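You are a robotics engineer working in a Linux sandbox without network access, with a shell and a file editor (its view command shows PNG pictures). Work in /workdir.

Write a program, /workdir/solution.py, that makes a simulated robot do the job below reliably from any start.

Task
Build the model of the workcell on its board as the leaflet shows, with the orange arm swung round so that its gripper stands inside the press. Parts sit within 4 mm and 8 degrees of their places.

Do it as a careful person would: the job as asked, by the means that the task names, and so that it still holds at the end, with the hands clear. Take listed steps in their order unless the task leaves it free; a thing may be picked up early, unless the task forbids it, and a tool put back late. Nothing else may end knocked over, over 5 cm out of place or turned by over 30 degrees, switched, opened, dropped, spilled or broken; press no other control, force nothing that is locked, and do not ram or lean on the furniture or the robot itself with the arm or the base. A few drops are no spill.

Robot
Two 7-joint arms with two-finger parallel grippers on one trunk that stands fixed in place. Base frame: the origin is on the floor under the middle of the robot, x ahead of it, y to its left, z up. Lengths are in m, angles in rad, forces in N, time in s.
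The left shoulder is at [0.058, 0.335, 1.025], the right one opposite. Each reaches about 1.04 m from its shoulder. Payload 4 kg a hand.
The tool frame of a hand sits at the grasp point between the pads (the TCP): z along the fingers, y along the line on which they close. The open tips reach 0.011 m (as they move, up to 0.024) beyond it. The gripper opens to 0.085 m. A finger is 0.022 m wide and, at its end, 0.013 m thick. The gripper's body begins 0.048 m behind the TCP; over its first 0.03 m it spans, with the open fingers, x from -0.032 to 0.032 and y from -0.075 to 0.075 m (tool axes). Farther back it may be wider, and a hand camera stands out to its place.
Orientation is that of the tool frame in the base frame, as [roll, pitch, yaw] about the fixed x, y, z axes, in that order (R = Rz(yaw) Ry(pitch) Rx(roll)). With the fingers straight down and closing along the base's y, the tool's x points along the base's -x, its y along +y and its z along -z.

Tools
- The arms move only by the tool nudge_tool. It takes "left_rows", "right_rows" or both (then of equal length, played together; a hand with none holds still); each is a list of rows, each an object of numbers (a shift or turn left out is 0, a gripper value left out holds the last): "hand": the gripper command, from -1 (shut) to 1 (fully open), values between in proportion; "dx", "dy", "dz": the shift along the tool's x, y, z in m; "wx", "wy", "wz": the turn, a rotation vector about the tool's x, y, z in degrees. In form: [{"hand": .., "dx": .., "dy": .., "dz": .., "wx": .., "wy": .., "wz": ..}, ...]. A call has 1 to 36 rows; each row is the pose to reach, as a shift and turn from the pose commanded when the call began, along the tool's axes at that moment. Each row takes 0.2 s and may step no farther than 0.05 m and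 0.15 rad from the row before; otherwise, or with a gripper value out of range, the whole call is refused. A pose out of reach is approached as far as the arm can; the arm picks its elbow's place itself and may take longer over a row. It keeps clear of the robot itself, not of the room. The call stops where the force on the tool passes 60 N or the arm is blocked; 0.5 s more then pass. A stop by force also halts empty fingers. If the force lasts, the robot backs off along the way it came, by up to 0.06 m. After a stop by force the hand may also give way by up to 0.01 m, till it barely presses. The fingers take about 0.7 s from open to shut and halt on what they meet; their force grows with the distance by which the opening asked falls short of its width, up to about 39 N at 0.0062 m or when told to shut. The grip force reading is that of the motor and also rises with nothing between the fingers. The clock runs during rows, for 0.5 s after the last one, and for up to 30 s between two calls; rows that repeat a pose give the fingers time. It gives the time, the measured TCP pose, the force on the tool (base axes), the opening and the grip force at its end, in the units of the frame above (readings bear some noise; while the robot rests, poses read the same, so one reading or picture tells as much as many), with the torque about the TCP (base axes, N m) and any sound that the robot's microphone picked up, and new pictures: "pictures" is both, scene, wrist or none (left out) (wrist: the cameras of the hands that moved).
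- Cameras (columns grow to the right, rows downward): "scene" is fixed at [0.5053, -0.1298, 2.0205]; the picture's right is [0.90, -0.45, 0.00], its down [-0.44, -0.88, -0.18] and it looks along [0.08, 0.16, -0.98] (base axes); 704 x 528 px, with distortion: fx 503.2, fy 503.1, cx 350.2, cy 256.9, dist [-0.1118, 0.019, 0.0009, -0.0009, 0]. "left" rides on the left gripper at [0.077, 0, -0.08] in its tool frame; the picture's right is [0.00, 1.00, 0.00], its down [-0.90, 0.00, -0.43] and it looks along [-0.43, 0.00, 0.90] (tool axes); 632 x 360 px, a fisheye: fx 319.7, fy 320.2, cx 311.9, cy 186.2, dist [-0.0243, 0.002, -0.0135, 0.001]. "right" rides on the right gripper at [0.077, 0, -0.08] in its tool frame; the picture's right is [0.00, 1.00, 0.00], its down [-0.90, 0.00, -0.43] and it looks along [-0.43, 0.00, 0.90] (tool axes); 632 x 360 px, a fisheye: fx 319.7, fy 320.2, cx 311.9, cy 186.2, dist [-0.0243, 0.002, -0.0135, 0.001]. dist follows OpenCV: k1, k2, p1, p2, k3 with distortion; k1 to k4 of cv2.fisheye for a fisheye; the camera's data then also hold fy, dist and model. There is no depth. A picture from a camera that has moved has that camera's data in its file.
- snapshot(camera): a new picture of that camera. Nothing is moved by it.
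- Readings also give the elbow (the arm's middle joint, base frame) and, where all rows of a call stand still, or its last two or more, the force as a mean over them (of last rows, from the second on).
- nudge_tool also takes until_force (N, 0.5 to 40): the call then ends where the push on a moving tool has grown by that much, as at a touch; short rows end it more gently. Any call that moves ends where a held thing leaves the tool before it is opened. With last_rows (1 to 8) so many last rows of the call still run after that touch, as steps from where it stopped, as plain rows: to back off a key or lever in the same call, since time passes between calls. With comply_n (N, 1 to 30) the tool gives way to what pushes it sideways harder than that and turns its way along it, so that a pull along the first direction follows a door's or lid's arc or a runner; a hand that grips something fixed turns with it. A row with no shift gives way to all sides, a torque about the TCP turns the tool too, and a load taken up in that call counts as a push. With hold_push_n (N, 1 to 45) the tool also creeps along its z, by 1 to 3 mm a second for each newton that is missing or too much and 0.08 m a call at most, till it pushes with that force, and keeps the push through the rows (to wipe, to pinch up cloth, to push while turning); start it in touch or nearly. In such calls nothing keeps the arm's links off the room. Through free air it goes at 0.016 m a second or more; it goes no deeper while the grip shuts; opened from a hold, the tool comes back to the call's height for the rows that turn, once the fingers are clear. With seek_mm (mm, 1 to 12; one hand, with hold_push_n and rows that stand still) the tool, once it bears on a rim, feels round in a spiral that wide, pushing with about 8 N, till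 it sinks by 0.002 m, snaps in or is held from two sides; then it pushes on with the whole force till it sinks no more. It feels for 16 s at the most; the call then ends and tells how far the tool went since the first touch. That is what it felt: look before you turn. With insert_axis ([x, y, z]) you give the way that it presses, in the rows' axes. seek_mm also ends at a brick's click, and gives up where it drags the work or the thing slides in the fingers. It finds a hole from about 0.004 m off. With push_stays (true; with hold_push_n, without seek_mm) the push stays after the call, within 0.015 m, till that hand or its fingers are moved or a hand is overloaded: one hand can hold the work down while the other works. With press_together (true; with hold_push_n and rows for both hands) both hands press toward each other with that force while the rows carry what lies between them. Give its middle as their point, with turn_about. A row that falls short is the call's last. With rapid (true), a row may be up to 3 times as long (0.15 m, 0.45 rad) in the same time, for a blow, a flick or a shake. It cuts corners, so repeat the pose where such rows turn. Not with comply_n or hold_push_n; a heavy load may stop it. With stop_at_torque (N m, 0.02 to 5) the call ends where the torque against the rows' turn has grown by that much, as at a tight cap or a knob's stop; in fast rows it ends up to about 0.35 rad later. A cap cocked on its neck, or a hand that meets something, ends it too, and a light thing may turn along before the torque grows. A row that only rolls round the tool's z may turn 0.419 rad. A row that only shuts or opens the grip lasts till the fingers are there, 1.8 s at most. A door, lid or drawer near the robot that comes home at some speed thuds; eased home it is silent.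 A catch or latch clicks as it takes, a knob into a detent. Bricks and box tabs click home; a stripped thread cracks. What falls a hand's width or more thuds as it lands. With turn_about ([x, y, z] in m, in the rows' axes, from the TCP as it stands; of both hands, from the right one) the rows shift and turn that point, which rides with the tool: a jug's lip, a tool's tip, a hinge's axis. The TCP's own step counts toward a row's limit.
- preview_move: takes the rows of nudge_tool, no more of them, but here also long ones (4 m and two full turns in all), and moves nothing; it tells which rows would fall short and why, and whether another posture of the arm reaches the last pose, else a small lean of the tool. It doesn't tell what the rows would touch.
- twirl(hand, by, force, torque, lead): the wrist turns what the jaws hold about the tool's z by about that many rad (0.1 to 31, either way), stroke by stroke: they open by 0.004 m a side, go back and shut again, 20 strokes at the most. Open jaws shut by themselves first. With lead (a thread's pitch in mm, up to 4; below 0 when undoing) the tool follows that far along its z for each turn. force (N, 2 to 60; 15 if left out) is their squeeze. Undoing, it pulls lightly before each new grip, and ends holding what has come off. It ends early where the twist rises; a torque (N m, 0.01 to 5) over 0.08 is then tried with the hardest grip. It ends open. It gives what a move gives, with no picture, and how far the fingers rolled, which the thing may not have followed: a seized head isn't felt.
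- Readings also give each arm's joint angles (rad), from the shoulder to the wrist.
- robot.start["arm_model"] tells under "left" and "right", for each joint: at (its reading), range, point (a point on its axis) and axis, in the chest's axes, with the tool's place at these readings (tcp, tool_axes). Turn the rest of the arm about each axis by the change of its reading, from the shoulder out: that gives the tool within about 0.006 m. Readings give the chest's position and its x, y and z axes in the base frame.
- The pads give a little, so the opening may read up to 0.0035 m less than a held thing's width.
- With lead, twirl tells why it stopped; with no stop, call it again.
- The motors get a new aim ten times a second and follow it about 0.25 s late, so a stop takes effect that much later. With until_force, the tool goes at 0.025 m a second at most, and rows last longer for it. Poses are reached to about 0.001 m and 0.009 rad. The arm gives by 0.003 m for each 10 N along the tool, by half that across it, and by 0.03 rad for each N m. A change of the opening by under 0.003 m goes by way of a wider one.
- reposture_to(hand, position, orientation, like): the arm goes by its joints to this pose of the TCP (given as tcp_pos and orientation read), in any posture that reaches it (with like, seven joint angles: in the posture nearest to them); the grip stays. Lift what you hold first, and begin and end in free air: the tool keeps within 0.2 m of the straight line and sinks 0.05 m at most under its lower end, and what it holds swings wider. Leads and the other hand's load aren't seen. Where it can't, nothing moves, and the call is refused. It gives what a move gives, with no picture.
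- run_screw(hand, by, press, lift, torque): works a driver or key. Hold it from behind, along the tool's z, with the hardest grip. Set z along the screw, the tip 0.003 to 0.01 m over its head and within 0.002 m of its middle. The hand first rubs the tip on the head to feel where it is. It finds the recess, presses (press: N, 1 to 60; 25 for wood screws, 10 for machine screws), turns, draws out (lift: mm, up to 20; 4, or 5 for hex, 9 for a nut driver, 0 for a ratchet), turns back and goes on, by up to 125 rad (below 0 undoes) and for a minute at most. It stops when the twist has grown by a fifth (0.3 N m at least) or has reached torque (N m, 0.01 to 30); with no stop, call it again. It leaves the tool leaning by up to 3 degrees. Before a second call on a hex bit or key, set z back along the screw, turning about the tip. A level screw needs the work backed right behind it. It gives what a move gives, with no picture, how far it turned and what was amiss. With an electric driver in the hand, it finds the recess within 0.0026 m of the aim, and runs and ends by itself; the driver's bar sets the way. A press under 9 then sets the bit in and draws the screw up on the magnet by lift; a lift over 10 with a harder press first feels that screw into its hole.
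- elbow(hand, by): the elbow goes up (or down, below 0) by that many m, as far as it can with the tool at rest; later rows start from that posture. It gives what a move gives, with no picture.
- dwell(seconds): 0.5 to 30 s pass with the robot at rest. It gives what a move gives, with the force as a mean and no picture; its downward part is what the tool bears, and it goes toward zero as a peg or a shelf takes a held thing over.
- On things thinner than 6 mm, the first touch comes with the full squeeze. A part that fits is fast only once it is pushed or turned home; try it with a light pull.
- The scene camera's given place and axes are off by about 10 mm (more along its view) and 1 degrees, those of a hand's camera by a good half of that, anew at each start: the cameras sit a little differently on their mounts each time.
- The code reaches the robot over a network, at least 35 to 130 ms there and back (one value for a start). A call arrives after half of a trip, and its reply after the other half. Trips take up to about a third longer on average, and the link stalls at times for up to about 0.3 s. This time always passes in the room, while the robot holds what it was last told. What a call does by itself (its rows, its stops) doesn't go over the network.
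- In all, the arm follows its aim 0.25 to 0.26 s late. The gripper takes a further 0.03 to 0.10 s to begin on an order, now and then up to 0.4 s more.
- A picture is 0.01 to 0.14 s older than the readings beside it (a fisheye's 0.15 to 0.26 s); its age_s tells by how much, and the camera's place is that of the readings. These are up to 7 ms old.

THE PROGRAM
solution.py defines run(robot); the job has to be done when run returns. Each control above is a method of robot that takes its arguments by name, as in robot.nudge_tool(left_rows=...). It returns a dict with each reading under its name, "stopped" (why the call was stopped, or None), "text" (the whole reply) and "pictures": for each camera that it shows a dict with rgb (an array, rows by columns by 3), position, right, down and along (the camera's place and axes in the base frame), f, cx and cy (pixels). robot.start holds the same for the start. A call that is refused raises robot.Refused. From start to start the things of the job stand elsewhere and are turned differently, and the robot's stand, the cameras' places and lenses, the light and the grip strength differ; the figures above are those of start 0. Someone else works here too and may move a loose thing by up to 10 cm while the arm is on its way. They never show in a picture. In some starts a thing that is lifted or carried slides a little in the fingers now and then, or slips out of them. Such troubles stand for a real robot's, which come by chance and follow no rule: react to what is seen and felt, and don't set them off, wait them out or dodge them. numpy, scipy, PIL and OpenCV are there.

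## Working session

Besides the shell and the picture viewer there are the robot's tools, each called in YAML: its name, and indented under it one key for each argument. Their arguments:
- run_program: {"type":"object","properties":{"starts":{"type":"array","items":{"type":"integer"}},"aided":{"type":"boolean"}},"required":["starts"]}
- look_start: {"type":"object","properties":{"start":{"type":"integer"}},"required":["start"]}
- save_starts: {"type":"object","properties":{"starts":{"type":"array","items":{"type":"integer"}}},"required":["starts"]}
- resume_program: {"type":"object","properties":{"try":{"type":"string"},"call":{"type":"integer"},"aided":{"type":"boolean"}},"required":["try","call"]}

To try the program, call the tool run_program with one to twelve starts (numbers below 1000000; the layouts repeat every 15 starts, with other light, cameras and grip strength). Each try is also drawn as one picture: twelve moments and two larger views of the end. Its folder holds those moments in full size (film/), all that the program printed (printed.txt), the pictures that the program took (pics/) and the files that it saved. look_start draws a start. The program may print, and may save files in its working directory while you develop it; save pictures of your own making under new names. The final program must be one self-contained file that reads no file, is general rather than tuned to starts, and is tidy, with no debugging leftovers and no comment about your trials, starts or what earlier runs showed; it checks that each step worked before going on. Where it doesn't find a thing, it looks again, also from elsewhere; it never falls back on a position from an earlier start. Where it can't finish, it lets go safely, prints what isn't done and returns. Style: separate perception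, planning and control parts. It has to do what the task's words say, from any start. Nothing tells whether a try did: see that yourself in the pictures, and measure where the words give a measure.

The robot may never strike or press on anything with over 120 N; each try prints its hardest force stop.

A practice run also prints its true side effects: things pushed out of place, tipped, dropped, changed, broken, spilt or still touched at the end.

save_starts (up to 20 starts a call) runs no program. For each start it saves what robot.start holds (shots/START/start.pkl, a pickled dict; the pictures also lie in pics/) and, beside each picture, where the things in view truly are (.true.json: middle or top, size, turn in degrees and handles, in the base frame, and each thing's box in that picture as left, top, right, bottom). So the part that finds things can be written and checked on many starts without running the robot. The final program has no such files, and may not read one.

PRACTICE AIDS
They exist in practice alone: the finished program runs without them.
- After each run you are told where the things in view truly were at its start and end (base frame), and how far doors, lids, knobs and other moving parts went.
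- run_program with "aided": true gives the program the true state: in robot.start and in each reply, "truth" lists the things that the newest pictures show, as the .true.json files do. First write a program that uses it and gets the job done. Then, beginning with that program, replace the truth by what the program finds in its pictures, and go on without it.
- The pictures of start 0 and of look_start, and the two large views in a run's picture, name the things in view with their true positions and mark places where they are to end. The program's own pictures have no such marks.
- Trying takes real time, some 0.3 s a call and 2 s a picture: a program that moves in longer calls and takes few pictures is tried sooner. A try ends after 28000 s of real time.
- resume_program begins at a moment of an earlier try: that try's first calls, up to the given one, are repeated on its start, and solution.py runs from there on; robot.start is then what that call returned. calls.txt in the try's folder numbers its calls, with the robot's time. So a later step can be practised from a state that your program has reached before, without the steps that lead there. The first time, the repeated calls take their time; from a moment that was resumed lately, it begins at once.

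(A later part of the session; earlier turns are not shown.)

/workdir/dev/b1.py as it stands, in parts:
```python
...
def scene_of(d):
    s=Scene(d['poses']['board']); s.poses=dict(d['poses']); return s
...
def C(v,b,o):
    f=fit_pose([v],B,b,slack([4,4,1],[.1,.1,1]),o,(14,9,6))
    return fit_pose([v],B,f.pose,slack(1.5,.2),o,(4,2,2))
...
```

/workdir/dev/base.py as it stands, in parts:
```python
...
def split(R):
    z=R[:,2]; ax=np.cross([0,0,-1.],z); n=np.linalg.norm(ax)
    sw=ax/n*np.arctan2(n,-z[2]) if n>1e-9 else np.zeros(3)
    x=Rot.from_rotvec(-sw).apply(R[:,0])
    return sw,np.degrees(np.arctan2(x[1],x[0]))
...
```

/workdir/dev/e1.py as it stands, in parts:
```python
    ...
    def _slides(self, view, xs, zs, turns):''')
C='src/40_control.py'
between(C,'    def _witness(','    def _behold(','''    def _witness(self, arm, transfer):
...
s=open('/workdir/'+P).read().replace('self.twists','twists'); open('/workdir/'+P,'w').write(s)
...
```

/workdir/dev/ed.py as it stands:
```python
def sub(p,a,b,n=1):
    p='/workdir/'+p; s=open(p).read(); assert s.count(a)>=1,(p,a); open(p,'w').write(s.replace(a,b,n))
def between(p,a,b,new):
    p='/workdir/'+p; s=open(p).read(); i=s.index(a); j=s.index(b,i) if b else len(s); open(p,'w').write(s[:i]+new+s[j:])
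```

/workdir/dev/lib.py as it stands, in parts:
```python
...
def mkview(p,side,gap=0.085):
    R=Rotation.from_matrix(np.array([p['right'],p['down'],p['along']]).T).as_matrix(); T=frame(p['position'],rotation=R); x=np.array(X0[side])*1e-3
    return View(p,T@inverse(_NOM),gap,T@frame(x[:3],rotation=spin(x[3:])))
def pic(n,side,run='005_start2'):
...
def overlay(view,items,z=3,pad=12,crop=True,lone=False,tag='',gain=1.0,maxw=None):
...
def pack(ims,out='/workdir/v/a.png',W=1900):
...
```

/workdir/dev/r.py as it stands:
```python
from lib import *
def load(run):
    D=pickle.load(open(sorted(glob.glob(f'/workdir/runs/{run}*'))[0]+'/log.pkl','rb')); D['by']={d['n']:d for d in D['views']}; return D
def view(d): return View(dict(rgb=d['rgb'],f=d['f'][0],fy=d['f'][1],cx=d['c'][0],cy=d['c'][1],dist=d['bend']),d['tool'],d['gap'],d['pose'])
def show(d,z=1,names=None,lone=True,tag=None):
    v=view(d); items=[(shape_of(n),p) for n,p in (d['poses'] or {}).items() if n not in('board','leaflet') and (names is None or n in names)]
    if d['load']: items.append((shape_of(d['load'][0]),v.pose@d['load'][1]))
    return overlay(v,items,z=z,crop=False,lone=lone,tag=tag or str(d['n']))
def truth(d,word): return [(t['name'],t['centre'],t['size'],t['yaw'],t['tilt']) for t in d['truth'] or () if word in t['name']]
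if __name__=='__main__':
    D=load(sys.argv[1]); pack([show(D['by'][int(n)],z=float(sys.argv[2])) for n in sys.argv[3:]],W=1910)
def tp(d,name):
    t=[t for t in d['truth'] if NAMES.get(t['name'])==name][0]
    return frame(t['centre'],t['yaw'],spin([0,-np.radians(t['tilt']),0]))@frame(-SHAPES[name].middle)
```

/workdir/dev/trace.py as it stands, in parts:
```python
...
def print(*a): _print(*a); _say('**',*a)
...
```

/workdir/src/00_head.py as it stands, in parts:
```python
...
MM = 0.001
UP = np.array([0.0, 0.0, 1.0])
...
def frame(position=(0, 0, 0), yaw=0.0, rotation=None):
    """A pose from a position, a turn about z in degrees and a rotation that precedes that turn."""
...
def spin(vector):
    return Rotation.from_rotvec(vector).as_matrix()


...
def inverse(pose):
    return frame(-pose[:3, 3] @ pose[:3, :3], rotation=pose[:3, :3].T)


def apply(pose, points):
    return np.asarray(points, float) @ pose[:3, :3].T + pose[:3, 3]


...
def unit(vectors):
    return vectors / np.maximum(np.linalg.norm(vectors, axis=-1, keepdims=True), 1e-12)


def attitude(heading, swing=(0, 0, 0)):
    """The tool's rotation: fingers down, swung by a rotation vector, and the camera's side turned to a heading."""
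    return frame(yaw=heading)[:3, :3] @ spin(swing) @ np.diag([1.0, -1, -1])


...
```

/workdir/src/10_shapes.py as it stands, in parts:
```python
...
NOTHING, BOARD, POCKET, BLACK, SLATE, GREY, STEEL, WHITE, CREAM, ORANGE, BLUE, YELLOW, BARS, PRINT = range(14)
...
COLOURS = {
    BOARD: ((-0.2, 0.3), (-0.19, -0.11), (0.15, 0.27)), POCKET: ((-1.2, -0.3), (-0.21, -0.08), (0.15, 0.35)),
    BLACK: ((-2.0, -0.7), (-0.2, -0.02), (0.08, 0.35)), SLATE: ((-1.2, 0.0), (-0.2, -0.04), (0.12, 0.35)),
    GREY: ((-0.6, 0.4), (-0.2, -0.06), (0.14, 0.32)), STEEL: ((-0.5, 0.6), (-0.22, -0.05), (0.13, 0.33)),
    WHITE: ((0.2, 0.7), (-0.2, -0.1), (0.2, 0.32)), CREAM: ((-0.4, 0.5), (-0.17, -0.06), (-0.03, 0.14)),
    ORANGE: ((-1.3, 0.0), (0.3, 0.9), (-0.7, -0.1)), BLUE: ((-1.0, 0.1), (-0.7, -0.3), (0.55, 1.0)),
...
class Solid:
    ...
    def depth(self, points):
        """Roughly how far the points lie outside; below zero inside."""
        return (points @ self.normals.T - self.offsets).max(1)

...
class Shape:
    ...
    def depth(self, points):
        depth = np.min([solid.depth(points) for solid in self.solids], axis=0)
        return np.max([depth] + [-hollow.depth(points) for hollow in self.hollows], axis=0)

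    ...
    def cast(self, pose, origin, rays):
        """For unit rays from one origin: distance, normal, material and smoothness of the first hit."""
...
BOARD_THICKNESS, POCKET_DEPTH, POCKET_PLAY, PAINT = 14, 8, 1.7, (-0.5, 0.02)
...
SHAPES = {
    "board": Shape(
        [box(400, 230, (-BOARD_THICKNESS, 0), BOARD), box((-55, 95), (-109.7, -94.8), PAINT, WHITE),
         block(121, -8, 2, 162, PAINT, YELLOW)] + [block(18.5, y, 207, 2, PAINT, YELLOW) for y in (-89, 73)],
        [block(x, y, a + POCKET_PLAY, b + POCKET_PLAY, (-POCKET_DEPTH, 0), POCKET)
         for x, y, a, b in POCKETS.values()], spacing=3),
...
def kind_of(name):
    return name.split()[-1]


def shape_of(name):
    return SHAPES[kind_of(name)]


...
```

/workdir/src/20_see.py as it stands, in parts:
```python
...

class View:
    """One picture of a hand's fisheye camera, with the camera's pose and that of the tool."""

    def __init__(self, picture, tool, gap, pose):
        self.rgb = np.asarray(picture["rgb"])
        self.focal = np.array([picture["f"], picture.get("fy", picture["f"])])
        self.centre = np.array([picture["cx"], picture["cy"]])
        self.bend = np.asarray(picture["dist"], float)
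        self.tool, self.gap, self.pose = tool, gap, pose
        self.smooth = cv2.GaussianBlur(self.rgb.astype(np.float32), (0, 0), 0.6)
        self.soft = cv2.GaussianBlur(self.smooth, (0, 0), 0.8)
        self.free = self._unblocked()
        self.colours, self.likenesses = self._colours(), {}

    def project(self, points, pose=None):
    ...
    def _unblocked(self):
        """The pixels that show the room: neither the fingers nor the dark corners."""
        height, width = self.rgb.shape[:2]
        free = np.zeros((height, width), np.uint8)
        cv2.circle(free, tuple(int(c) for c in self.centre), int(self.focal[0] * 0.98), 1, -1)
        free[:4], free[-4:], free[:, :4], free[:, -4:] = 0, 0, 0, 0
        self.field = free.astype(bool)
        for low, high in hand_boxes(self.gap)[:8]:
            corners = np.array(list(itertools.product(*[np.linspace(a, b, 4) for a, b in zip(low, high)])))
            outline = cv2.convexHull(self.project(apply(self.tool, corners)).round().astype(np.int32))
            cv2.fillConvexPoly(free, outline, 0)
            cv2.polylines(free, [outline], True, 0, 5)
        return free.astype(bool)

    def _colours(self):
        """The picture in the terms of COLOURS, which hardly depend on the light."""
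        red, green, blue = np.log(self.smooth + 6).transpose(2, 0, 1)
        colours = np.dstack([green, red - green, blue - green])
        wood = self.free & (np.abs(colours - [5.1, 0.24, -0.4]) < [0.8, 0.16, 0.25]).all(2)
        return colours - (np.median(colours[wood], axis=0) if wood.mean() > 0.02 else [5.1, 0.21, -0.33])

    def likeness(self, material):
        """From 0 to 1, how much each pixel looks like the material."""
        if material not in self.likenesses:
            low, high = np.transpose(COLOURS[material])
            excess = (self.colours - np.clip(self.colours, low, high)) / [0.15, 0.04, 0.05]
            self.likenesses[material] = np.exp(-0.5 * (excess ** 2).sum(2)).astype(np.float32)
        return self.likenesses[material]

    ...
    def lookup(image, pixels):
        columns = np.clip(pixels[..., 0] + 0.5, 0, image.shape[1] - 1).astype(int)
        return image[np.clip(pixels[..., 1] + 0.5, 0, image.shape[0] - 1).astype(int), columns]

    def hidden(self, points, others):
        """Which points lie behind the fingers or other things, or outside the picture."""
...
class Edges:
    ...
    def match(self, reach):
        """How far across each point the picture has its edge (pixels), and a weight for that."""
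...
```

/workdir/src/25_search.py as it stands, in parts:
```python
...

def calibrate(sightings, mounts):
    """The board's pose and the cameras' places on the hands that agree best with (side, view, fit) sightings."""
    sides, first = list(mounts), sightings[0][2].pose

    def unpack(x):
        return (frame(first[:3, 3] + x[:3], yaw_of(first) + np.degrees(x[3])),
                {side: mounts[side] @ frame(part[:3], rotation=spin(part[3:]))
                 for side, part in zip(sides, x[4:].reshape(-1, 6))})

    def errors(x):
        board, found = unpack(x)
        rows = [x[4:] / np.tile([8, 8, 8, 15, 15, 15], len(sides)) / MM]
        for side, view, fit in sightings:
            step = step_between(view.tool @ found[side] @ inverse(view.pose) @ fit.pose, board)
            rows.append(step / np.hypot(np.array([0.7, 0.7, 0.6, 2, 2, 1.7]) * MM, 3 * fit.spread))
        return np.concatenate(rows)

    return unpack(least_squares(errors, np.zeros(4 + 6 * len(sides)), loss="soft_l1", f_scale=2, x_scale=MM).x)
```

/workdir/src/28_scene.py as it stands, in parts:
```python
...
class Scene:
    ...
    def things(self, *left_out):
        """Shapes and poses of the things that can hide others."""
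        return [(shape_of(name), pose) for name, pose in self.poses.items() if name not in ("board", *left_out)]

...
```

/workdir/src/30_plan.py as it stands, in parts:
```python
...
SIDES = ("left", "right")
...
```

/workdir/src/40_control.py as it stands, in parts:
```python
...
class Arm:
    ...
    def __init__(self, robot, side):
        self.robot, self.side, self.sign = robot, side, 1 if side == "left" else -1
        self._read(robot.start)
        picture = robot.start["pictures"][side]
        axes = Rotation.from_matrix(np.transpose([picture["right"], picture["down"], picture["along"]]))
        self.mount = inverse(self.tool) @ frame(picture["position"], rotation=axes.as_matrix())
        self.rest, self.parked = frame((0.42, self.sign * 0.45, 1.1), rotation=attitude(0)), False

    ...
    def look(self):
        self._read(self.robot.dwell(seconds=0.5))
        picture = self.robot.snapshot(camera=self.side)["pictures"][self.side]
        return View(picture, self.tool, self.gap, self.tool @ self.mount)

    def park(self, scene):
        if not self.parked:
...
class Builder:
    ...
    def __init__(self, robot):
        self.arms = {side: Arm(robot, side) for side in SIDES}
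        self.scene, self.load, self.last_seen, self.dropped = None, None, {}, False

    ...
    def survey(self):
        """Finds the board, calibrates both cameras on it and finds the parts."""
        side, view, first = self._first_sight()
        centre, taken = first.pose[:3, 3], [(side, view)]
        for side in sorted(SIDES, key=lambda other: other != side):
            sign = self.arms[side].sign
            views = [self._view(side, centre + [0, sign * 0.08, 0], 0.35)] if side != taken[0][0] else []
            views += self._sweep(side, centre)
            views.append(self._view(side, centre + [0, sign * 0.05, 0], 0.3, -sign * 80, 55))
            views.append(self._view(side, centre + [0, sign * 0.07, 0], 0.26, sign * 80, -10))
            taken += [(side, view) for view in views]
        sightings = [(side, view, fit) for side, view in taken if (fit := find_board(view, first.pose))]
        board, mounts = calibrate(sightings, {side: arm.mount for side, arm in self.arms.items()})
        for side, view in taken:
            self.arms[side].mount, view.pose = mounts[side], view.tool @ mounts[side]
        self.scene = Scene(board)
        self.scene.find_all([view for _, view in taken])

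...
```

```bash
cd /workdir/dev && cat > w2.py <<'E'
from b1 import *
MN="NOTHING BOARD POCKET BLACK SLATE GREY STEEL WHITE CREAM ORANGE BLUE YELLOW BARS PRINT".split()
def raw(v): r,g,b=np.log(v.smooth+6).transpose(2,0,1); return np.dstack([g,r-g,b-g])
def refs(D):
    B=[d for d in D['views'] if d['poses']][0]['poses']['board']
    grid=np.array([(x,y,B[2,3]-0.014) for x in np.arange(0.55,1.0,0.01) for y in np.arange(-0.4,0.6,0.01)])
    grid=grid[(np.abs(apply(inverse(B),grid)[:,:2])>[0.22,0.135]).any(1)]; out={}
    for side in SIDES:
        sv=[]
        for d in D['views']:
            if d['side']==side and not d['poses']:
                v=view(d); px=v.project(grid); sv.append(v.lookup(raw(v),px[v.lookup(v.free,px)]))
        out[side]=np.median(np.vstack(sv),0)
    return out
if __name__=='__main__':
  S=collections.defaultdict(list); bw=[]
  for run in ['021_start%d'%k for k in (40,42,44,45,46)]+['020_start36']:
    D=load(run); R=refs(D)
    for d in D['views'][::2]:
        if not d['poses'] or d['load'] or d['gap']<0.02: continue
        v=view(d); C=raw(v); ref=R[d['side']]; wood=v.free&(np.abs(C-ref)<[0.7,0.05,0.08]).all(2)
        if wood.mean()<0.02: continue
        w=np.median(C[wood],0)[0]-ref[0]; s=scene_of(d); eye=v.pose[:3,3]
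        for n,P in s.poses.items():
            sh=shape_of(n)
            if np.linalg.norm(P[:3,3]-eye)>0.4: continue
            some=slice(None,None,1+len(sh.face_points)//300); pts=apply(P,sh.face_points[some]); nm=sh.face_normals[some]@P[:3,:3].T; rays=unit(pts-eye)
            seen=np.flatnonzero((nm*rays).sum(1)<-0.25)
            seen=seen[sh.cast(P,eye,rays[seen])[0]>np.linalg.norm(pts[seen]-eye,axis=1)-MM]
            seen=seen[~v.hidden(pts[seen],s.things(n))]
            c=v.lookup(C,v.project(pts[seen]))-ref; m=sh.face_materials[some][seen]; top=nm[seen,2]>0.7
            for k in set(m):
                for t in (0,1):
                    q=(m==k)&(top==t)
                    if q.sum()>8: S[kind_of(n),MN[k],t].append(np.r_[np.median(c[q],0),w])
  for k in sorted(S):
    a=np.array(S[k])
    if len(a)>8: print(k,len(a),'abs sd %.2f rel sd %.2f'%(a[:,0].std(),(a[:,0]-a[:,3]).std()),'b',np.percentile(a[:,0]-a[:,3],[5,50,95]),'r',np.percentile(a[:,1],[5,50,95]),'bl',np.percentile(a[:,2],[5,50,95]))
E
python w2.py
```

```text
('arm', 'ORANGE', 0) 40 abs sd 0.19 rel sd 0.20 b [-1.32 -1.03 -0.64] r [0.52 0.66 0.76] bl [-0.74 -0.54 -0.23]
('arm', 'ORANGE', 1) 42 abs sd 0.22 rel sd 0.22 b [-1.17 -0.69 -0.48] r [0.4  0.61 0.69] bl [-0.52 -0.29 -0.04]
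('board', 'BOARD', 1) 60 abs sd 0.10 rel sd 0.10 b [-0.11  0.    0.16] r [-0.15 -0.15 -0.14] bl [0.19 0.21 0.23]
('cabinet', 'GREY', 0) 38 abs sd 0.11 rel sd 0.10 b [-0.72 -0.51 -0.4 ] r [-0.14 -0.08 -0.05] bl [0.12 0.17 0.24]
('cabinet', 'GREY', 1) 31 abs sd 0.22 rel sd 0.22 b [-0.28  0.22  0.36] r [-0.18 -0.17 -0.16] bl [0.27 0.28 0.3 ]
('conveyor', 'BLACK', 1) 26 abs sd 0.18 rel sd 0.19 b [-1.47 -1.26 -0.9 ] r [-0.18 -0.16 -0.14] bl [0.25 0.27 0.31]
('conveyor', 'BLUE', 1) 29 abs sd 0.10 rel sd 0.12 b [-0.63 -0.37 -0.25] r [-0.55 -0.48 -0.4 ] bl [0.71 0.78 0.85]
('conveyor', 'WHITE', 1) 16 abs sd 0.23 rel sd 0.20 b [0.07 0.37 0.56] r [-0.24 -0.17 -0.16] bl [0.24 0.3  0.41]
('crown', 'CREAM', 0) 23 abs sd 0.13 rel sd 0.11 b [-0.63 -0.47 -0.29] r [-0.06 -0.02  0.02] bl [-0.09 -0.    0.14]
('crown', 'CREAM', 1) 31 abs sd 0.17 rel sd 0.18 b [-0.1   0.18  0.44] r [-0.17 -0.1  -0.09] bl [0.05 0.09 0.12]
('fence', 'BARS', 0) 38 abs sd 0.50 rel sd 0.50 b [-1.65 -1.01 -0.25] r [-0.13 -0.05  0.  ] bl [-0.    0.11  0.2 ]
('fence', 'BLACK', 0) 36 abs sd 0.16 rel sd 0.15 b [-1.5  -1.29 -1.  ] r [-0.16 -0.14 -0.11] bl [0.18 0.22 0.24]
('fence', 'BLACK', 1) 52 abs sd 0.18 rel sd 0.15 b [-1.14 -0.79 -0.66] r [-0.17 -0.15 -0.1 ] bl [0.19 0.24 0.29]
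('fence', 'YELLOW', 0) 37 abs sd 0.09 rel sd 0.08 b [-0.51 -0.42 -0.28] r [0.03 0.06 0.08] bl [-1.29 -0.98 -0.56]
('forearm', 'ORANGE', 0) 22 abs sd 0.23 rel sd 0.19 b [-1.35 -1.01 -0.78] r [0.58 0.66 0.75] bl [-0.72 -0.49 -0.33]
('forearm', 'ORANGE', 1) 58 abs sd 0.15 rel sd 0.14 b [-0.47 -0.24 -0.09] r [0.23 0.53 0.62] bl [-0.52 -0.27 -0.08]
('gripper', 'STEEL', 0) 40 abs sd 0.26 rel sd 0.25 b [-0.77 -0.48  0.13] r [-0.17 -0.08  0.01] bl [0.05 0.18 0.29]
('gripper', 'STEEL', 1) 56 abs sd 0.38 rel sd 0.37 b [-0.89  0.    0.47] r [-0.2  -0.17 -0.14] bl [0.24 0.28 0.32]
('pedestal', 'SLATE', 0) 25 abs sd 0.18 rel sd 0.21 b [-1.57 -1.16 -0.93] r [-0.15 -0.02  0.03] bl [0.   0.08 0.22]
('pedestal', 'SLATE', 1) 42 abs sd 0.24 rel sd 0.22 b [-0.98 -0.56 -0.28] r [-0.17 -0.15 -0.1 ] bl [0.26 0.29 0.32]
('press', 'BLACK', 0) 20 abs sd 0.36 rel sd 0.38 b [-1.57 -1.3  -0.45] r [-0.15 -0.14 -0.1 ] bl [0.19 0.22 0.23]
('press', 'CREAM', 0) 20 abs sd 0.11 rel sd 0.09 b [-0.52 -0.35 -0.26] r [-0.08 -0.06 -0.02] bl [-0.03  0.    0.04]
('press', 'STEEL', 0) 28 abs sd 0.10 rel sd 0.08 b [-0.57 -0.46 -0.34] r [-0.12 -0.11 -0.07] bl [0.08 0.13 0.16]
('press', 'STEEL', 1) 16 abs sd 0.21 rel sd 0.18 b [-0.19  0.24  0.39] r [-0.18 -0.16 -0.15] bl [0.23 0.25 0.27]
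('vat', 'GREY', 0) 28 abs sd 0.13 rel sd 0.13 b [-0.68 -0.5  -0.28] r [-0.16 -0.12 -0.07] bl [0.12 0.18 0.24]
('vat', 'GREY', 1) 32 abs sd 0.25 rel sd 0.24 b [-0.66  0.07  0.18] r [-0.18 -0.17 -0.16] bl [0.24 0.26 0.28]
```

```bash
cd /workdir/dev && python - <<'E'
from ed import *
sub('src/20_see.py','''    def __init__(self, picture, tool, gap, pose):''','''    def __init__(self, picture, tool, gap, pose, wood):''')
sub('src/20_see.py','''        self.tool, self.gap, self.pose = tool, gap, pose
''','''        self.tool, self.gap, self.pose, self.wood = tool, gap, pose, wood
''')
sub('src/20_see.py','''        self.free = self._unblocked()
        self.colours, self.likenesses = self._colours(), {}
''','''        self.free, self.likenesses = self._unblocked(), {}
''')
sub('src/20_see.py','''        self.field = free.astype(bool)
''','')
between('src/20_see.py','    def _colours(self):','    def likeness','''    def colours(self, points):
        """The colours that the picture shows at some points, in the terms of COLOURS."""
        return log_colours(self.lookup(self.smooth, self.project(points)))

''')
sub('src/20_see.py','''            excess = (self.colours - np.clip(self.colours, low, high)) / [0.15, 0.04, 0.05]
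''','''            colours = log_colours(self.smooth) - self.wood
            excess = (colours - np.clip(colours, low, high)) / [0.15, 0.04, 0.05]
''')
sub('src/20_see.py','''class View:
    """One picture of a hand's fisheye camera, with the camera's pose and that of the tool."""
''','''def log_colours(rgb):
    return np.log(rgb + 6) @ np.array([[0, 1, 0], [1, -1, -1], [0, 0, 1]], np.float32)


class View:
    """One picture of a hand's fisheye camera, with the poses of tool and camera and the bench's colour in it."""
''')
sub('src/25_search.py','''def calibrate(''','''def wood_colour(views, board):
    """The colour that a camera gives to the bench around the board."""
    spots = np.mgrid[-0.4:0.4:0.01, -0.3:0.3:0.01, :1].reshape(3, -1).T
    spots = apply(board, spots[SHAPES["board"].depth(spots) > 0.02] - BOARD_THICKNESS * MM * UP)
    spots = spots[spots[:, 0] > apply(board, SHAPES["board"].corners)[:, 0].min()]
    return np.median(np.vstack([view.colours(spots[~view.hidden(spots, ())]) for view in views]), axis=0)


def calibrate(''')
sub('src/40_control.py','''self.parked = frame((0.42, self.sign * 0.45, 1.1), rotation=attitude(0)), False''','''self.parked, self.wood = frame((0.42, self.sign * 0.45, 1.1), rotation=attitude(0)), False, None''')
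sub('src/40_control.py','''self.tool @ self.mount)

    def park''','''self.tool @ self.mount, self.wood)

    def park''')
sub('src/40_control.py','''        for side, view in taken:
            self.arms[side].mount, view.pose = mounts[side], view.tool @ mounts[side]
''','''        for side, arm in self.arms.items():
            views = [view for taker, view in taken if taker == side]
            arm.mount, arm.wood = mounts[side], wood_colour(views, board)
            for view in views:
                view.pose, view.wood = view.tool @ arm.mount, arm.wood
''')
sub('dev/r.py','''D['by']={d['n']:d for d in D['views']}; return D''','''D['by']={d['n']:d for d in D['views']}
    B=[d for d in D['views'] if d['poses']][0]['poses']['board']
    for side in SIDES:
        w=wood_colour([view(d) for d in D['views'] if d['side']==side and not d['poses']],B)
        for d in D['views']:
            if d['side']==side: d['wood']=w
    return D''')
sub('dev/r.py',"d['gap'],d['pose'])","d['gap'],d['pose'],d.get('wood'))")
sub('dev/lib.py',"rotation=spin(x[3:])))","rotation=spin(x[3:])),np.array([5,.2,-.33]))")
E
cat > w3.py <<'E'
from b1 import *
import re
for run in sorted(glob.glob('/workdir/runs/02[01]_*')):
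    L=[l for l in open(run+'/trace.txt') if 'shows_peg' in l]
    if not L: continue
    D=load(run.split('/')[-1]); out=[]
    for l in L:
        n=int(re.match(r'\[\s*(\d+)',l).group(1)); d=D['by'][n]; v=view(d); P=v.pose@d['load'][1]; sh=SHAPES['gripper']
        pts=apply(P,[(x*MM,y*MM,0) for x in range(-3,4) for y in (-2,0,2)]); pts=pts[~v.hidden(pts,[(sh,P)])]
        rim=apply(P,[(x*MM,y*MM,12.5*MM) for x in (-7,7) for y in (-3,0,3)]); rim=rim[~v.hidden(rim,[])]
        c=v.colours(pts)-v.wood; r=v.colours(rim)-v.wood
        print(run[-11:],n,len(pts),c.mean(0),r.mean(0),l.split('shows_peg')[1].strip())
E
python w3.py
```

```text
021_start40 278 21 [-0.12 -0.17  0.28] [ 0.13 -0.17  0.28] True true rel [-0.08 -0.06  2.96] 3
021_start42 326 21 [-0.17 -0.17  0.27] [ 0.01 -0.17  0.27] True true rel [-0.08 -0.06  2.96] 3
021_start43 377 18 [-0.1  -0.16  0.27] [-0.07 -0.16  0.27] True true rel [-0.95  0.    3.61] 3
021_start44 295 18 [-0.21 -0.19  0.29] [ 0.02 -0.18  0.29] True true rel [ 0.27 -1.    8.89] 4
021_start45 291 18 [-0.25 -0.17  0.3 ] [ 0.09 -0.18  0.3 ] False true rel [ 0.2  -0.06  6.55] 3
021_start45 300 18 [-0.17 -0.17  0.3 ] [ 0.15 -0.18  0.3 ] False true rel [0.13 0.47 5.55] 3
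021_start45 309 18 [-0.23 -0.17  0.3 ] [ 0.13 -0.18  0.3 ] False true rel [0.2  0.07 7.49] 4
021_start45 318 18 [-0.17 -0.17  0.3 ] [ 0.09 -0.18  0.31] False true rel [-0.71 -0.09  8.55] 4
021_start45 327 18 [-0.25 -0.17  0.3 ] [ 0.08 -0.18  0.3 ] False true rel [ 0.24 -0.93  8.49] 4
021_start45 339 18 [-0.24 -0.17  0.3 ] [ 0.07 -0.18  0.31] False true rel [0.23 0.27 7.49] 4
021_start45 364 21 [-0.22 -0.17  0.29] [ 0.06 -0.18  0.3 ] False true rel [-0.76 -0.45  6.2 ] 3
021_start45 379 21 [-0.28 -0.17  0.29] [ 0.06 -0.18  0.31] False true rel [-0.58 -0.45  9.15] 4
021_start45 388 21 [-0.28 -0.17  0.29] [ 0.08 -0.18  0.31] False true rel [-0.58 -0.45  9.15] 4
021_start45 397 21 [-0.1  -0.18  0.3 ] [ 0.14 -0.18  0.3 ] False true rel [-0.53 -0.65 10.5 ] 5
021_start45 406 21 [-0.16 -0.17  0.29] [ 0.14 -0.18  0.3 ] False true rel [ 0.24 -0.8   6.15] 3
021_start45 418 21 [-0.2  -0.17  0.29] [ 0.17 -0.18  0.31] False true rel [-0.7  1.4  7.2] 3
021_start45 510 15 [-0.76 -0.17  0.29] [-0.36 -0.17  0.3 ] True true rel [0.25 0.6  7.48] 4
021_start46 276 21 [-0.14 -0.18  0.28] [-0.14 -0.17  0.28] True true rel [ 0.07 -1.    2.62] 2
```

```bash
cd /workdir/dev && python - <<'E'
from ed import *
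between('src/28_scene.py','''        points = apply(pose, [(x * MM, y * MM, 0) for x in range(-3, 4)''','    def _slides','''        hole = apply(pose, [(x * MM, y * MM, 0) for x in range(-3, 4) for y in (-2, 0, 2)])
        rim = apply(pose, [(x * MM, y * MM, self.shape.high[2]) for x in (-7, 7) for y in (-3, 0, 3)])
        hole = hole[~view.hidden(hole, [(self.shape, pose)])]
        return len(hole) > 0 and view.colours(hole)[:, 1].mean() < view.colours(rim)[:, 1].mean() + 0.05

''')
E
cd ../runs; grep -h "load " 021_start4*/trace.txt | awk '{print}' | cut -c1-140 | sort -k5,5 | awk '$5<0.6 || $4<0.6' | head -50
```

```text
[456 821.1] load crown 0.37 gap 53.8 [ 1.07 -3.72 -0.12 -0.01  0.    0.03] in tool [-9.58  0.64 17.35]
[260 416.2] load gripper 0.38 gap 18.0 [ 0.83 -2.52  0.07 -0.   -0.   -0.86] in tool [ 2.99  1.15 30.77]
[563 1023.6] load crown 0.39 gap 54.0 [-1.55  1.05  0.36  0.01  0.01  0.3 ] in tool [-10.66   0.64  18.29]
[335 557.9] load pedestal 0.40 gap 44.3 [-1.24 -1.3  -1.41 -0.02 -0.02  0.33] in tool [-0.36  0.44 33.14]
[472 842.7] load crown 0.45 gap 54.0 [-1.06 -2.46  0.17 -0.01 -0.04  0.34] in tool [-8.89  0.83 17.81]
[581 1052.8] load crown 0.45 gap 53.9 [-0.77  1.27 -0.67  0.19 -0.01  0.05] in tool [ 0.89 -0.37 26.31]
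[301 469.6] load gripper 0.46 gap 17.8 [-3.7   1.95  0.08 -0.   -0.   -0.07] in tool [-1.63  0.74 29.72]
[331 530.7] load gripper 0.49 gap 17.9 [-1.38  9.56  0.12  0.01 -0.    2.06] in tool [-7.6   1.29 27.51]
[403 669.6] load gripper 0.53 gap 17.9 [-3.41  7.5  -0.15 -0.   -0.    0.26] in tool [-9.12  0.26 26.36]
[101 184.8] load vat 0.56 gap 50.1 [-0.38 -0.89 -0.4   0.05 -0.05 -0.22] in tool [-7.87  0.42 78.01]
[106 191.0] load vat 0.56 gap 50.0 [-1.42 -1.5  -0.18  0.08 -0.04 -0.23] in tool [-6.55  0.36 79.05]
[301 509.6] load pedestal 0.57 gap 43.9 [-0.12 -0.66 -1.57  0.06 -0.01  0.22] in tool [-2.09  0.25 35.45]
[316 500.2] load gripper 0.59 gap 17.7 [-0.08  0.95 -0.08 -0.03  0.   -0.8 ] in tool [-0.91  0.73 29.6 ]
[465 697.6] load gripper 0.59 gap 17.9 [-0.8  -0.93  0.78  0.   -0.    0.51] in tool [-0.7   0.36 30.34]
```

```bash
cd /workdir/runs; for k in 40 41 42 43 44 45 46; do grep -h "load " 021_start$k/trace.txt | sed "s/^/$k /"; done | sed 's/\[ */[/' | sort -k5,5 -s | cut -c1-125 | awk '{$3="";print}' | head -120
```

```text
40 [218  load arm 0.61 gap 17.8 [ 1.02 1.47 0.05 0.08 -0.12 0.09] in tool [20.14 -0.13 64.23]
41 [358  load arm 0.70 gap 18.1 [-0.15 0.94 0.37 0.03 -0.02 0.14] in tool [-13.58 0.22 67.47]
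42 [212  load arm 0.64 gap 17.9 [ 1.39 -0.16 0.12 -0.03 0.05 -0.49] in tool [-21.33 0.39 65.83]
43 [255  load arm 0.68 gap 18.5 [-0.29 -1.11 0.04 -0.06 0.01 -1.37] in tool [-25.04 -0.02 68.88]
44 [239  load arm 0.62 gap 18.1 [ 1.25 0.92 0.71 0.06 -0.13 0.55] in tool [18.14 -0.25 67.72]
45 [214  load arm 0.73 gap 17.9 [ 2.26 -0.55 0.22 -0.02 -0.03 -0.35] in tool [-2.93 0.16 71.84]
46 [217  load arm 0.66 gap 18.0 [-1.4 -0.57 0.4 0.07 0.01 0.22] in tool [-20.96 -0.17 66.89]
40 [328  load cabinet 0.85 gap 23.8 [ 1.11 -0.7 -0.13 -0.02 0.07 0.62] in tool [-0.53 0.57 39.1 ]
42 [373  load cabinet 0.83 gap 24.1 [ 0.41 -0.8 -0.18 0.04 0.04 -0.17] in tool [ 1.1 0.18 39.09]
43 [606  load cabinet 0.65 gap 52.2 [-3.18 -2.09 -0.12 -0.04 -0.01 -0.23] in tool [ 0.04 0.04 35.51]
44 [341  load cabinet 0.67 gap 23.9 [ 0.15 -1.05 0.73 0.01 -0.01 -0.31] in tool [ 0.2 0.46 37.65]
45 [558  load cabinet 0.95 gap 23.9 [ 0.55 -1.31 -0.23 0.01 -0.01 0.37] in tool [ 2.34 -0.28 36.84]
46 [326  load cabinet 0.74 gap 24.0 [ 1.41 -2.84 -0.06 0. 0.01 0.08] in tool [-0.66 1.16 37.49]
40 [49  load conveyor 0.75 gap 41.9 [-0.02 -1.09 0.49 -0.03 0.09 -0.02] in tool [ 1.11 -0.16 52.88]
41 [49  load conveyor 0.34 gap 42.0 [-3.51 -0.63 0.77 0.02 0.02 1.05] in tool [ 0.1 -0.25 52.92]
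41 [65  load conveyor 0.72 gap 42.1 [ 0.65 1.18 0.22 0.02 0.01 -0.14] in tool [-6.52 0.48 51.26]
42 [50  load conveyor 0.74 gap 42.0 [ 0.43 -0.06 0.03 -0.03 0.07 -0. ] in tool [-0.13 0.97 51.74]
43 [49  load conveyor 0.73 gap 41.9 [-0.8 -1.65 0.98 -0.04 0.07 -0.07] in tool [-3.41 0.55 51.94]
44 [49  load conveyor 0.63 gap 42.1 [-0.47 1.16 1.03 0. -0.03 -0.02] in tool [-1.93 0.14 52.77]
45 [50  load conveyor 0.66 gap 41.8 [-1.38 1.76 -1.08 -0. 0.13 -0.12] in tool [-0.53 0.15 52.7 ]
46 [50  load conveyor 0.74 gap 41.6 [0.54 1.79 0.98 0.01 0.03 0.18] in tool [-2.99 -0.21 52.92]
40 [303  load crown 0.86 gap 54.1 [ 0.2 0.42 -0.82 -0.03 -0.02 0.07] in tool [ 0.2 0.62 25.06]
42 [351  load crown 0.79 gap 54.0 [-1.75 -0.25 0.3 -0.01 0.01 -0.13] in tool [ 1.02 0.3 23.99]
43 [401  load crown 0.78 gap 53.9 [-0.9 0.81 0.08 0.03 -0.05 -0.14] in tool [-0. -0.05 25.01]
43 [437  load crown 0.98 gap 53.9 [-1.12 -1.71 0.21 -0.03 -0.02 -0.1 ] in tool [-4.06 -0.11 6.76]
43 [456  load crown 0.37 gap 53.8 [ 1.07 -3.72 -0.12 -0.01 0. 0.03] in tool [-9.58 0.64 17.35]
43 [472  load crown 0.45 gap 54.0 [-1.06 -2.46 0.17 -0.01 -0.04 0.34] in tool [-8.89 0.83 17.81]
43 [563  load crown 0.39 gap 54.0 [-1.55 1.05 0.36 0.01 0.01 0.3 ] in tool [-10.66 0.64 18.29]
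43 [581  load crown 0.45 gap 53.9 [-0.77 1.27 -0.67 0.19 -0.01 0.05] in tool [ 0.89 -0.37 26.31]
44 [319  load crown 0.78 gap 53.9 [-0.7 -0.65 1.58 0.01 0.11 -0.24] in tool [ 0.03 0.5 22.64]
45 [536  load crown 0.80 gap 53.7 [-1.86 0.31 -0.05 0.01 -0.02 -0.76] in tool [-0.12 -0.2 24.86]
46 [301  load crown 0.81 gap 54.2 [-0.06 -1.52 -0.07 0.02 -0.08 -0.05] in tool [-0.83 1.16 23.75]
40 [245  load forearm 0.79 gap 15.3 [ 0.38 0.54 -0.09 -0. 0.01 0.89] in tool [-30.49 0.99 23.13]
41 [381  load forearm 0.73 gap 20.1 [-0.79 -0.42 0.54 0.07 0.01 -0.16] in tool [-0.25 0.45 27.02]
42 [235  load forearm 0.76 gap 19.9 [-0.72 1.95 0.33 0.02 0.01 -0.05] in tool [-0.55 0.56 28.05]
43 [278  load forearm 0.61 gap 20.2 [ 2.36 -0.39 1.02 0.02 0.02 0.59] in tool [-3.77 0.48 30.02]
44 [262  load forearm 0.72 gap 20.1 [-0.58 -0.81 0.4 0.09 0.01 -0.23] in tool [-1.48 -0.11 25.91]
45 [246  load forearm 0.66 gap 20.2 [-2.69 0.58 0.48 -0.02 0.02 0.59] in tool [ 0.03 0.05 28.92]
46 [240  load forearm 0.69 gap 19.9 [ 0.95 1.38 -0.13 -0.02 0.02 0.36] in tool [ 0.17 0.04 28.54]
40 [267  load gripper 0.83 gap 18.2 [ 0.62 2.38 0.23 0.07 -0.01 -0.69] in tool [-0.56 -0.1 29.37]
41 [403  load gripper 0.53 gap 17.9 [-3.41 7.5 -0.15 -0. -0. 0.26] in tool [-9.12 0.26 26.36]
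41 [419  load gripper 0.74 gap 18.0 [-1.2 -4.78 0.07 0.03 -0.01 -0.34] in tool [-7.7 0.29 29.2 ]
42 [260  load gripper 0.38 gap 18.0 [ 0.83 -2.52 0.07 -0. -0. -0.86] in tool [ 2.99 1.15 30.77]
42 [294  load gripper 0.65 gap 17.8 [ 0.75 -1. 0.05 0.03 0.01 0.12] in tool [-0.35 0.8 29.17]
42 [309  load gripper 0.91 gap 18.0 [-0.35 -0.04 -0.07 0.01 -0.01 -0.25] in tool [-2.14 0.67 31.79]
43 [301  load gripper 0.46 gap 17.8 [-3.7 1.95 0.08 -0. -0. -0.07] in tool [-1.63 0.74 29.72]
43 [316  load gripper 0.59 gap 17.7 [-0.08 0.95 -0.08 -0.03 0. -0.8 ] in tool [-0.91 0.73 29.6 ]
43 [331  load gripper 0.49 gap 17.9 [-1.38 9.56 0.12 0.01 -0. 2.06] in tool [-7.6 1.29 27.51]
43 [363  load gripper 0.72 gap 18.1 [-0.16 0.45 0.47 0.08 -0.01 -0.31] in tool [-3.86 0.66 31.11]
44 [284  load gripper 0.81 gap 18.0 [ 0.91 -0.79 0.52 0.07 -0.01 -0.4 ] in tool [-1.72 -0.06 31.07]
45 [274  load gripper 0.77 gap 18.1 [ 0.63 0.65 -0.25 -0.01 -0.01 -0.33] in tool [-4.79 0.18 32.08]
45 [353  load gripper 0.72 gap 17.9 [ 0.6 -0.48 -0.33 -0.01 -0.01 0.09] in tool [-3.02 -0.14 31.53]
45 [432  load gripper 0.63 gap 18.0 [-0.69 -0.06 0.12 -0.06 0. -0.24] in tool [-0.71 0.11 29.83]
45 [450  load gripper 0.62 gap 18.1 [-1.11 -1.73 0.9 0.01 -0.04 0.69] in tool [ 0.97 0.33 27.44]
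45 [465  load gripper 0.59 gap 17.9 [-0.8 -0.93 0.78 0. -0. 0.51] in tool [-0.7 0.36 30.34]
45 [480  load gripper 0.69 gap 18.0 [-1.33 0.85 0.71 -0.02 0.04 0.55] in tool [ 0.18 0.31 29.71]
45 [496  load gripper 0.82 gap 18.1 [-0.6 0.24 0.08 0.01 0.02 0.28] in tool [-3.4 -0.13 30.62]
46 [262  load gripper 0.86 gap 18.4 [ 0.31 -1.5 0.5 0.08 0.02 -0.77] in tool [-3.13 -0.37 31.15]
40 [158  load left fence 0.79 gap 4.1 [-1.96 -0.6 -0.02 0.15 -0.18 0.75] in tool [-51.85 0.62 83.37]
41 [175  load left fence 0.80 gap 4.2 [-2.1 1.76 -0.2 0.16 -0.24 0.62] in tool [-51.48 0.94 83.8 ]
41 [233  load left fence 0.95 gap 4.2 [ 0.22 -1.01 0.29 -0.03 0.08 -0.05] in tool [30.8 0.29 97.84]
42 [155  load left fence 0.77 gap 4.2 [-0.47 1.31 -0.15 0.14 -0.21 0.5 ] in tool [-30.36 0.7 96.65]
43 [167  load left fence 0.28 gap 4.0 [-0.99 0.73 -0.03 -0. -0.01 0.27] in tool [-54.38 4. 83.6 ]
43 [183  load left fence 1.00 gap 3.8 [ 0.13 -0.23 0.11 -0.03 0.07 -0.06] in tool [-62.39 0.17 77.21]
44 [163  load left fence 0.79 gap 3.9 [-0.35 -0.48 -0.08 0.05 -0.01 0.18] in tool [-50.47 0.31 85.21]
44 [180  load left fence 0.96 gap 4.1 [-0.27 -1.26 0.07 -0.02 0.15 -0.62] in tool [-30.94 -0.13 98.47]
45 [161  load left fence 0.95 gap 3.9 [ 3.94 -2.83 0.04 0.04 -0.1 -0.34] in tool [-58.42 -0.58 76.87]
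46 [162  load left fence 0.80 gap 3.9 [-2.64 -1.31 -0.06 0.01 -0.07 -0.43] in tool [-63.24 0.68 72.83]
40 [188  load pedestal 0.66 gap 43.9 [-1.15 -0.5 -0.93 -0.01 -0.01 -0.06] in tool [-1. 0.61 33.35]
41 [265  load pedestal 0.67 gap 43.9 [-1.01 0.78 0.04 0.01 0.01 -0.48] in tool [-2.87 0.46 31.88]
41 [301  load pedestal 0.57 gap 43.9 [-0.12 -0.66 -1.57 0.06 -0.01 0.22] in tool [-2.09 0.25 35.45]
41 [335  load pedestal 0.40 gap 44.3 [-1.24 -1.3 -1.41 -0.02 -0.02 0.33] in tool [-0.36 0.44 33.14]
42 [186  load pedestal 0.73 gap 43.8 [ 0.33 1.24 -0.45 0.01 -0. 0.19] in tool [-0.4 0.75 35.01]
43 [229  load pedestal 0.62 gap 44.1 [-0.44 0.46 -1.2 0.02 -0.01 0.19] in tool [-2.58 0.68 30.35]
44 [211  load pedestal 0.72 gap 43.9 [-0.46 -0.32 -1.25 0.06 -0.02 -0.21] in tool [-1.53 0.02 33.91]
45 [191  load pedestal 0.61 gap 43.9 [-2.72 0.92 -0.28 -0.01 -0.05 0.18] in tool [-3.14 -0.21 33.22]
46 [193  load pedestal 0.68 gap 43.9 [-1.69 1.22 -0.38 0.02 -0. 0.09] in tool [-2.5 1.13 30.72]
40 [81  load press 0.69 gap 43.8 [-1.86 0.63 -0.15 -0.01 0.01 0.46] in tool [ 0.12 0.41 80.68]
41 [88  load press 0.67 gap 44.3 [-0.08 -1.14 0.34 0.05 -0.05 0.02] in tool [-0.42 0.36 79.45]
42 [79  load press 0.65 gap 44.0 [-1.32 -1.39 0.15 -0.05 0.06 0.29] in tool [-0.31 0.69 80.79]
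43 [75  load press 0.65 gap 44.0 [-0.57 0.72 0.53 -0.05 0.02 0.26] in tool [-0.22 -0.04 81.3 ]
44 [84  load press 0.53 gap 43.9 [ 0.41 0.02 0.58 -0.02 -0.05 0.21] in tool [-0.36 0.31 81.07]
45 [81  load press 0.75 gap 43.8 [-1.48 -0.07 0.2 0.03 0.09 0.26] in tool [ 0.69 -0.37 81.93]
46 [76  load press 0.71 gap 43.8 [ 0.08 0.55 1.53 -0.08 0.02 0. ] in tool [ 2.18 1.18 78.45]
40 [129  load right fence 0.82 gap 4.6 [-1.46 -0.01 -0.06 0.01 -0.02 0.11] in tool [-58.92 0.34 81.34]
41 [145  load right fence 0.87 gap 4.4 [-0.02 -0.31 -0.26 0.05 0.02 -0.34] in tool [-55.73 -0.39 79.68]
42 [124  load right fence 0.87 gap 4.3 [ 0.81 -0.59 -0.13 -0.07 0.06 -0.17] in tool [-57.55 0.06 83.1 ]
43 [132  load right fence 0.76 gap 4.2 [-0.47 -0.95 -0.04 0.01 -0.01 0.05] in tool [-64.77 0.49 72.51]
44 [132  load right fence 0.56 gap 4.5 [ 1.51 -1.23 -0.05 0.06 -0.13 0.04] in tool [-51.07 0.26 89.56]
45 [132  load right fence 0.96 gap 4.4 [ 0.92 -0.01 -0.01 0.03 -0.09 0.15] in tool [-59.37 -0.07 84.06]
46 [133  load right fence 1.00 gap 4.4 [ 2.62 -0.2 0.05 0.05 -0.03 0.61] in tool [-57.07 1.37 82.09]
40 [103  load vat 0.60 gap 50.0 [-1.04 0.32 0.05 0.05 -0.05 0.47] in tool [-0.79 0.47 80.31]
41 [118  load vat 0.61 gap 49.8 [-0.16 0.75 -0.36 0.12 -0.04 0.26] in tool [ 0.12 0.3 79.46]
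42 [101  load vat 0.56 gap 50.1 [-0.38 -0.89 -0.4 0.05 -0.05 -0.22] in tool [-7.87 0.42 78.01]
43 [109  load vat 0.71 gap 49.8 [ 0.35 0.91 -0.8 0.1 -0.12 0.15] in tool [ 2.1 0.2 78.27]
44 [106  load vat 0.56 gap 50.0 [-1.42 -1.5 -0.18 0.08 -0.04 -0.23] in tool [-6.55 0.36 79.05]
45 [106  load vat 0.62 gap 50.1 [-0.49 3.16 -1.02 -0. 0.04 -0.35] in tool [-6.17 0.18 77.39]
46 [101  load vat 0.72 gap 50.0 [-0.86 -0.98 0.15 0.06 -0.16 0.5 ] in tool [ 0.55 1.36 78.98]
```

```bash
cd /workdir/dev && cat > w4.py <<'E'
from b1 import *
ims=[]
for run,ns in (('021_start41',(49,403)),('021_start42',(260,)),('021_start43',(167,331,301))):
    D=load(run)
    for n in ns:
        d=D['by'][n]; v=view(d); name=min((k for k in d['poses'] if k not in('board','leaflet')),key=lambda k:np.linalg.norm(apply(d['poses'][k],shape_of(k).middle)-d['tool'][:3,3]))
        ims.append(overlay(v,[(shape_of(name),d['poses'][name])],z=1,crop=False,lone=True,tag=f'{run} {n} {name}'))
pack(ims,W=1910)
E
python w4.py
```

```text
(no output)
```

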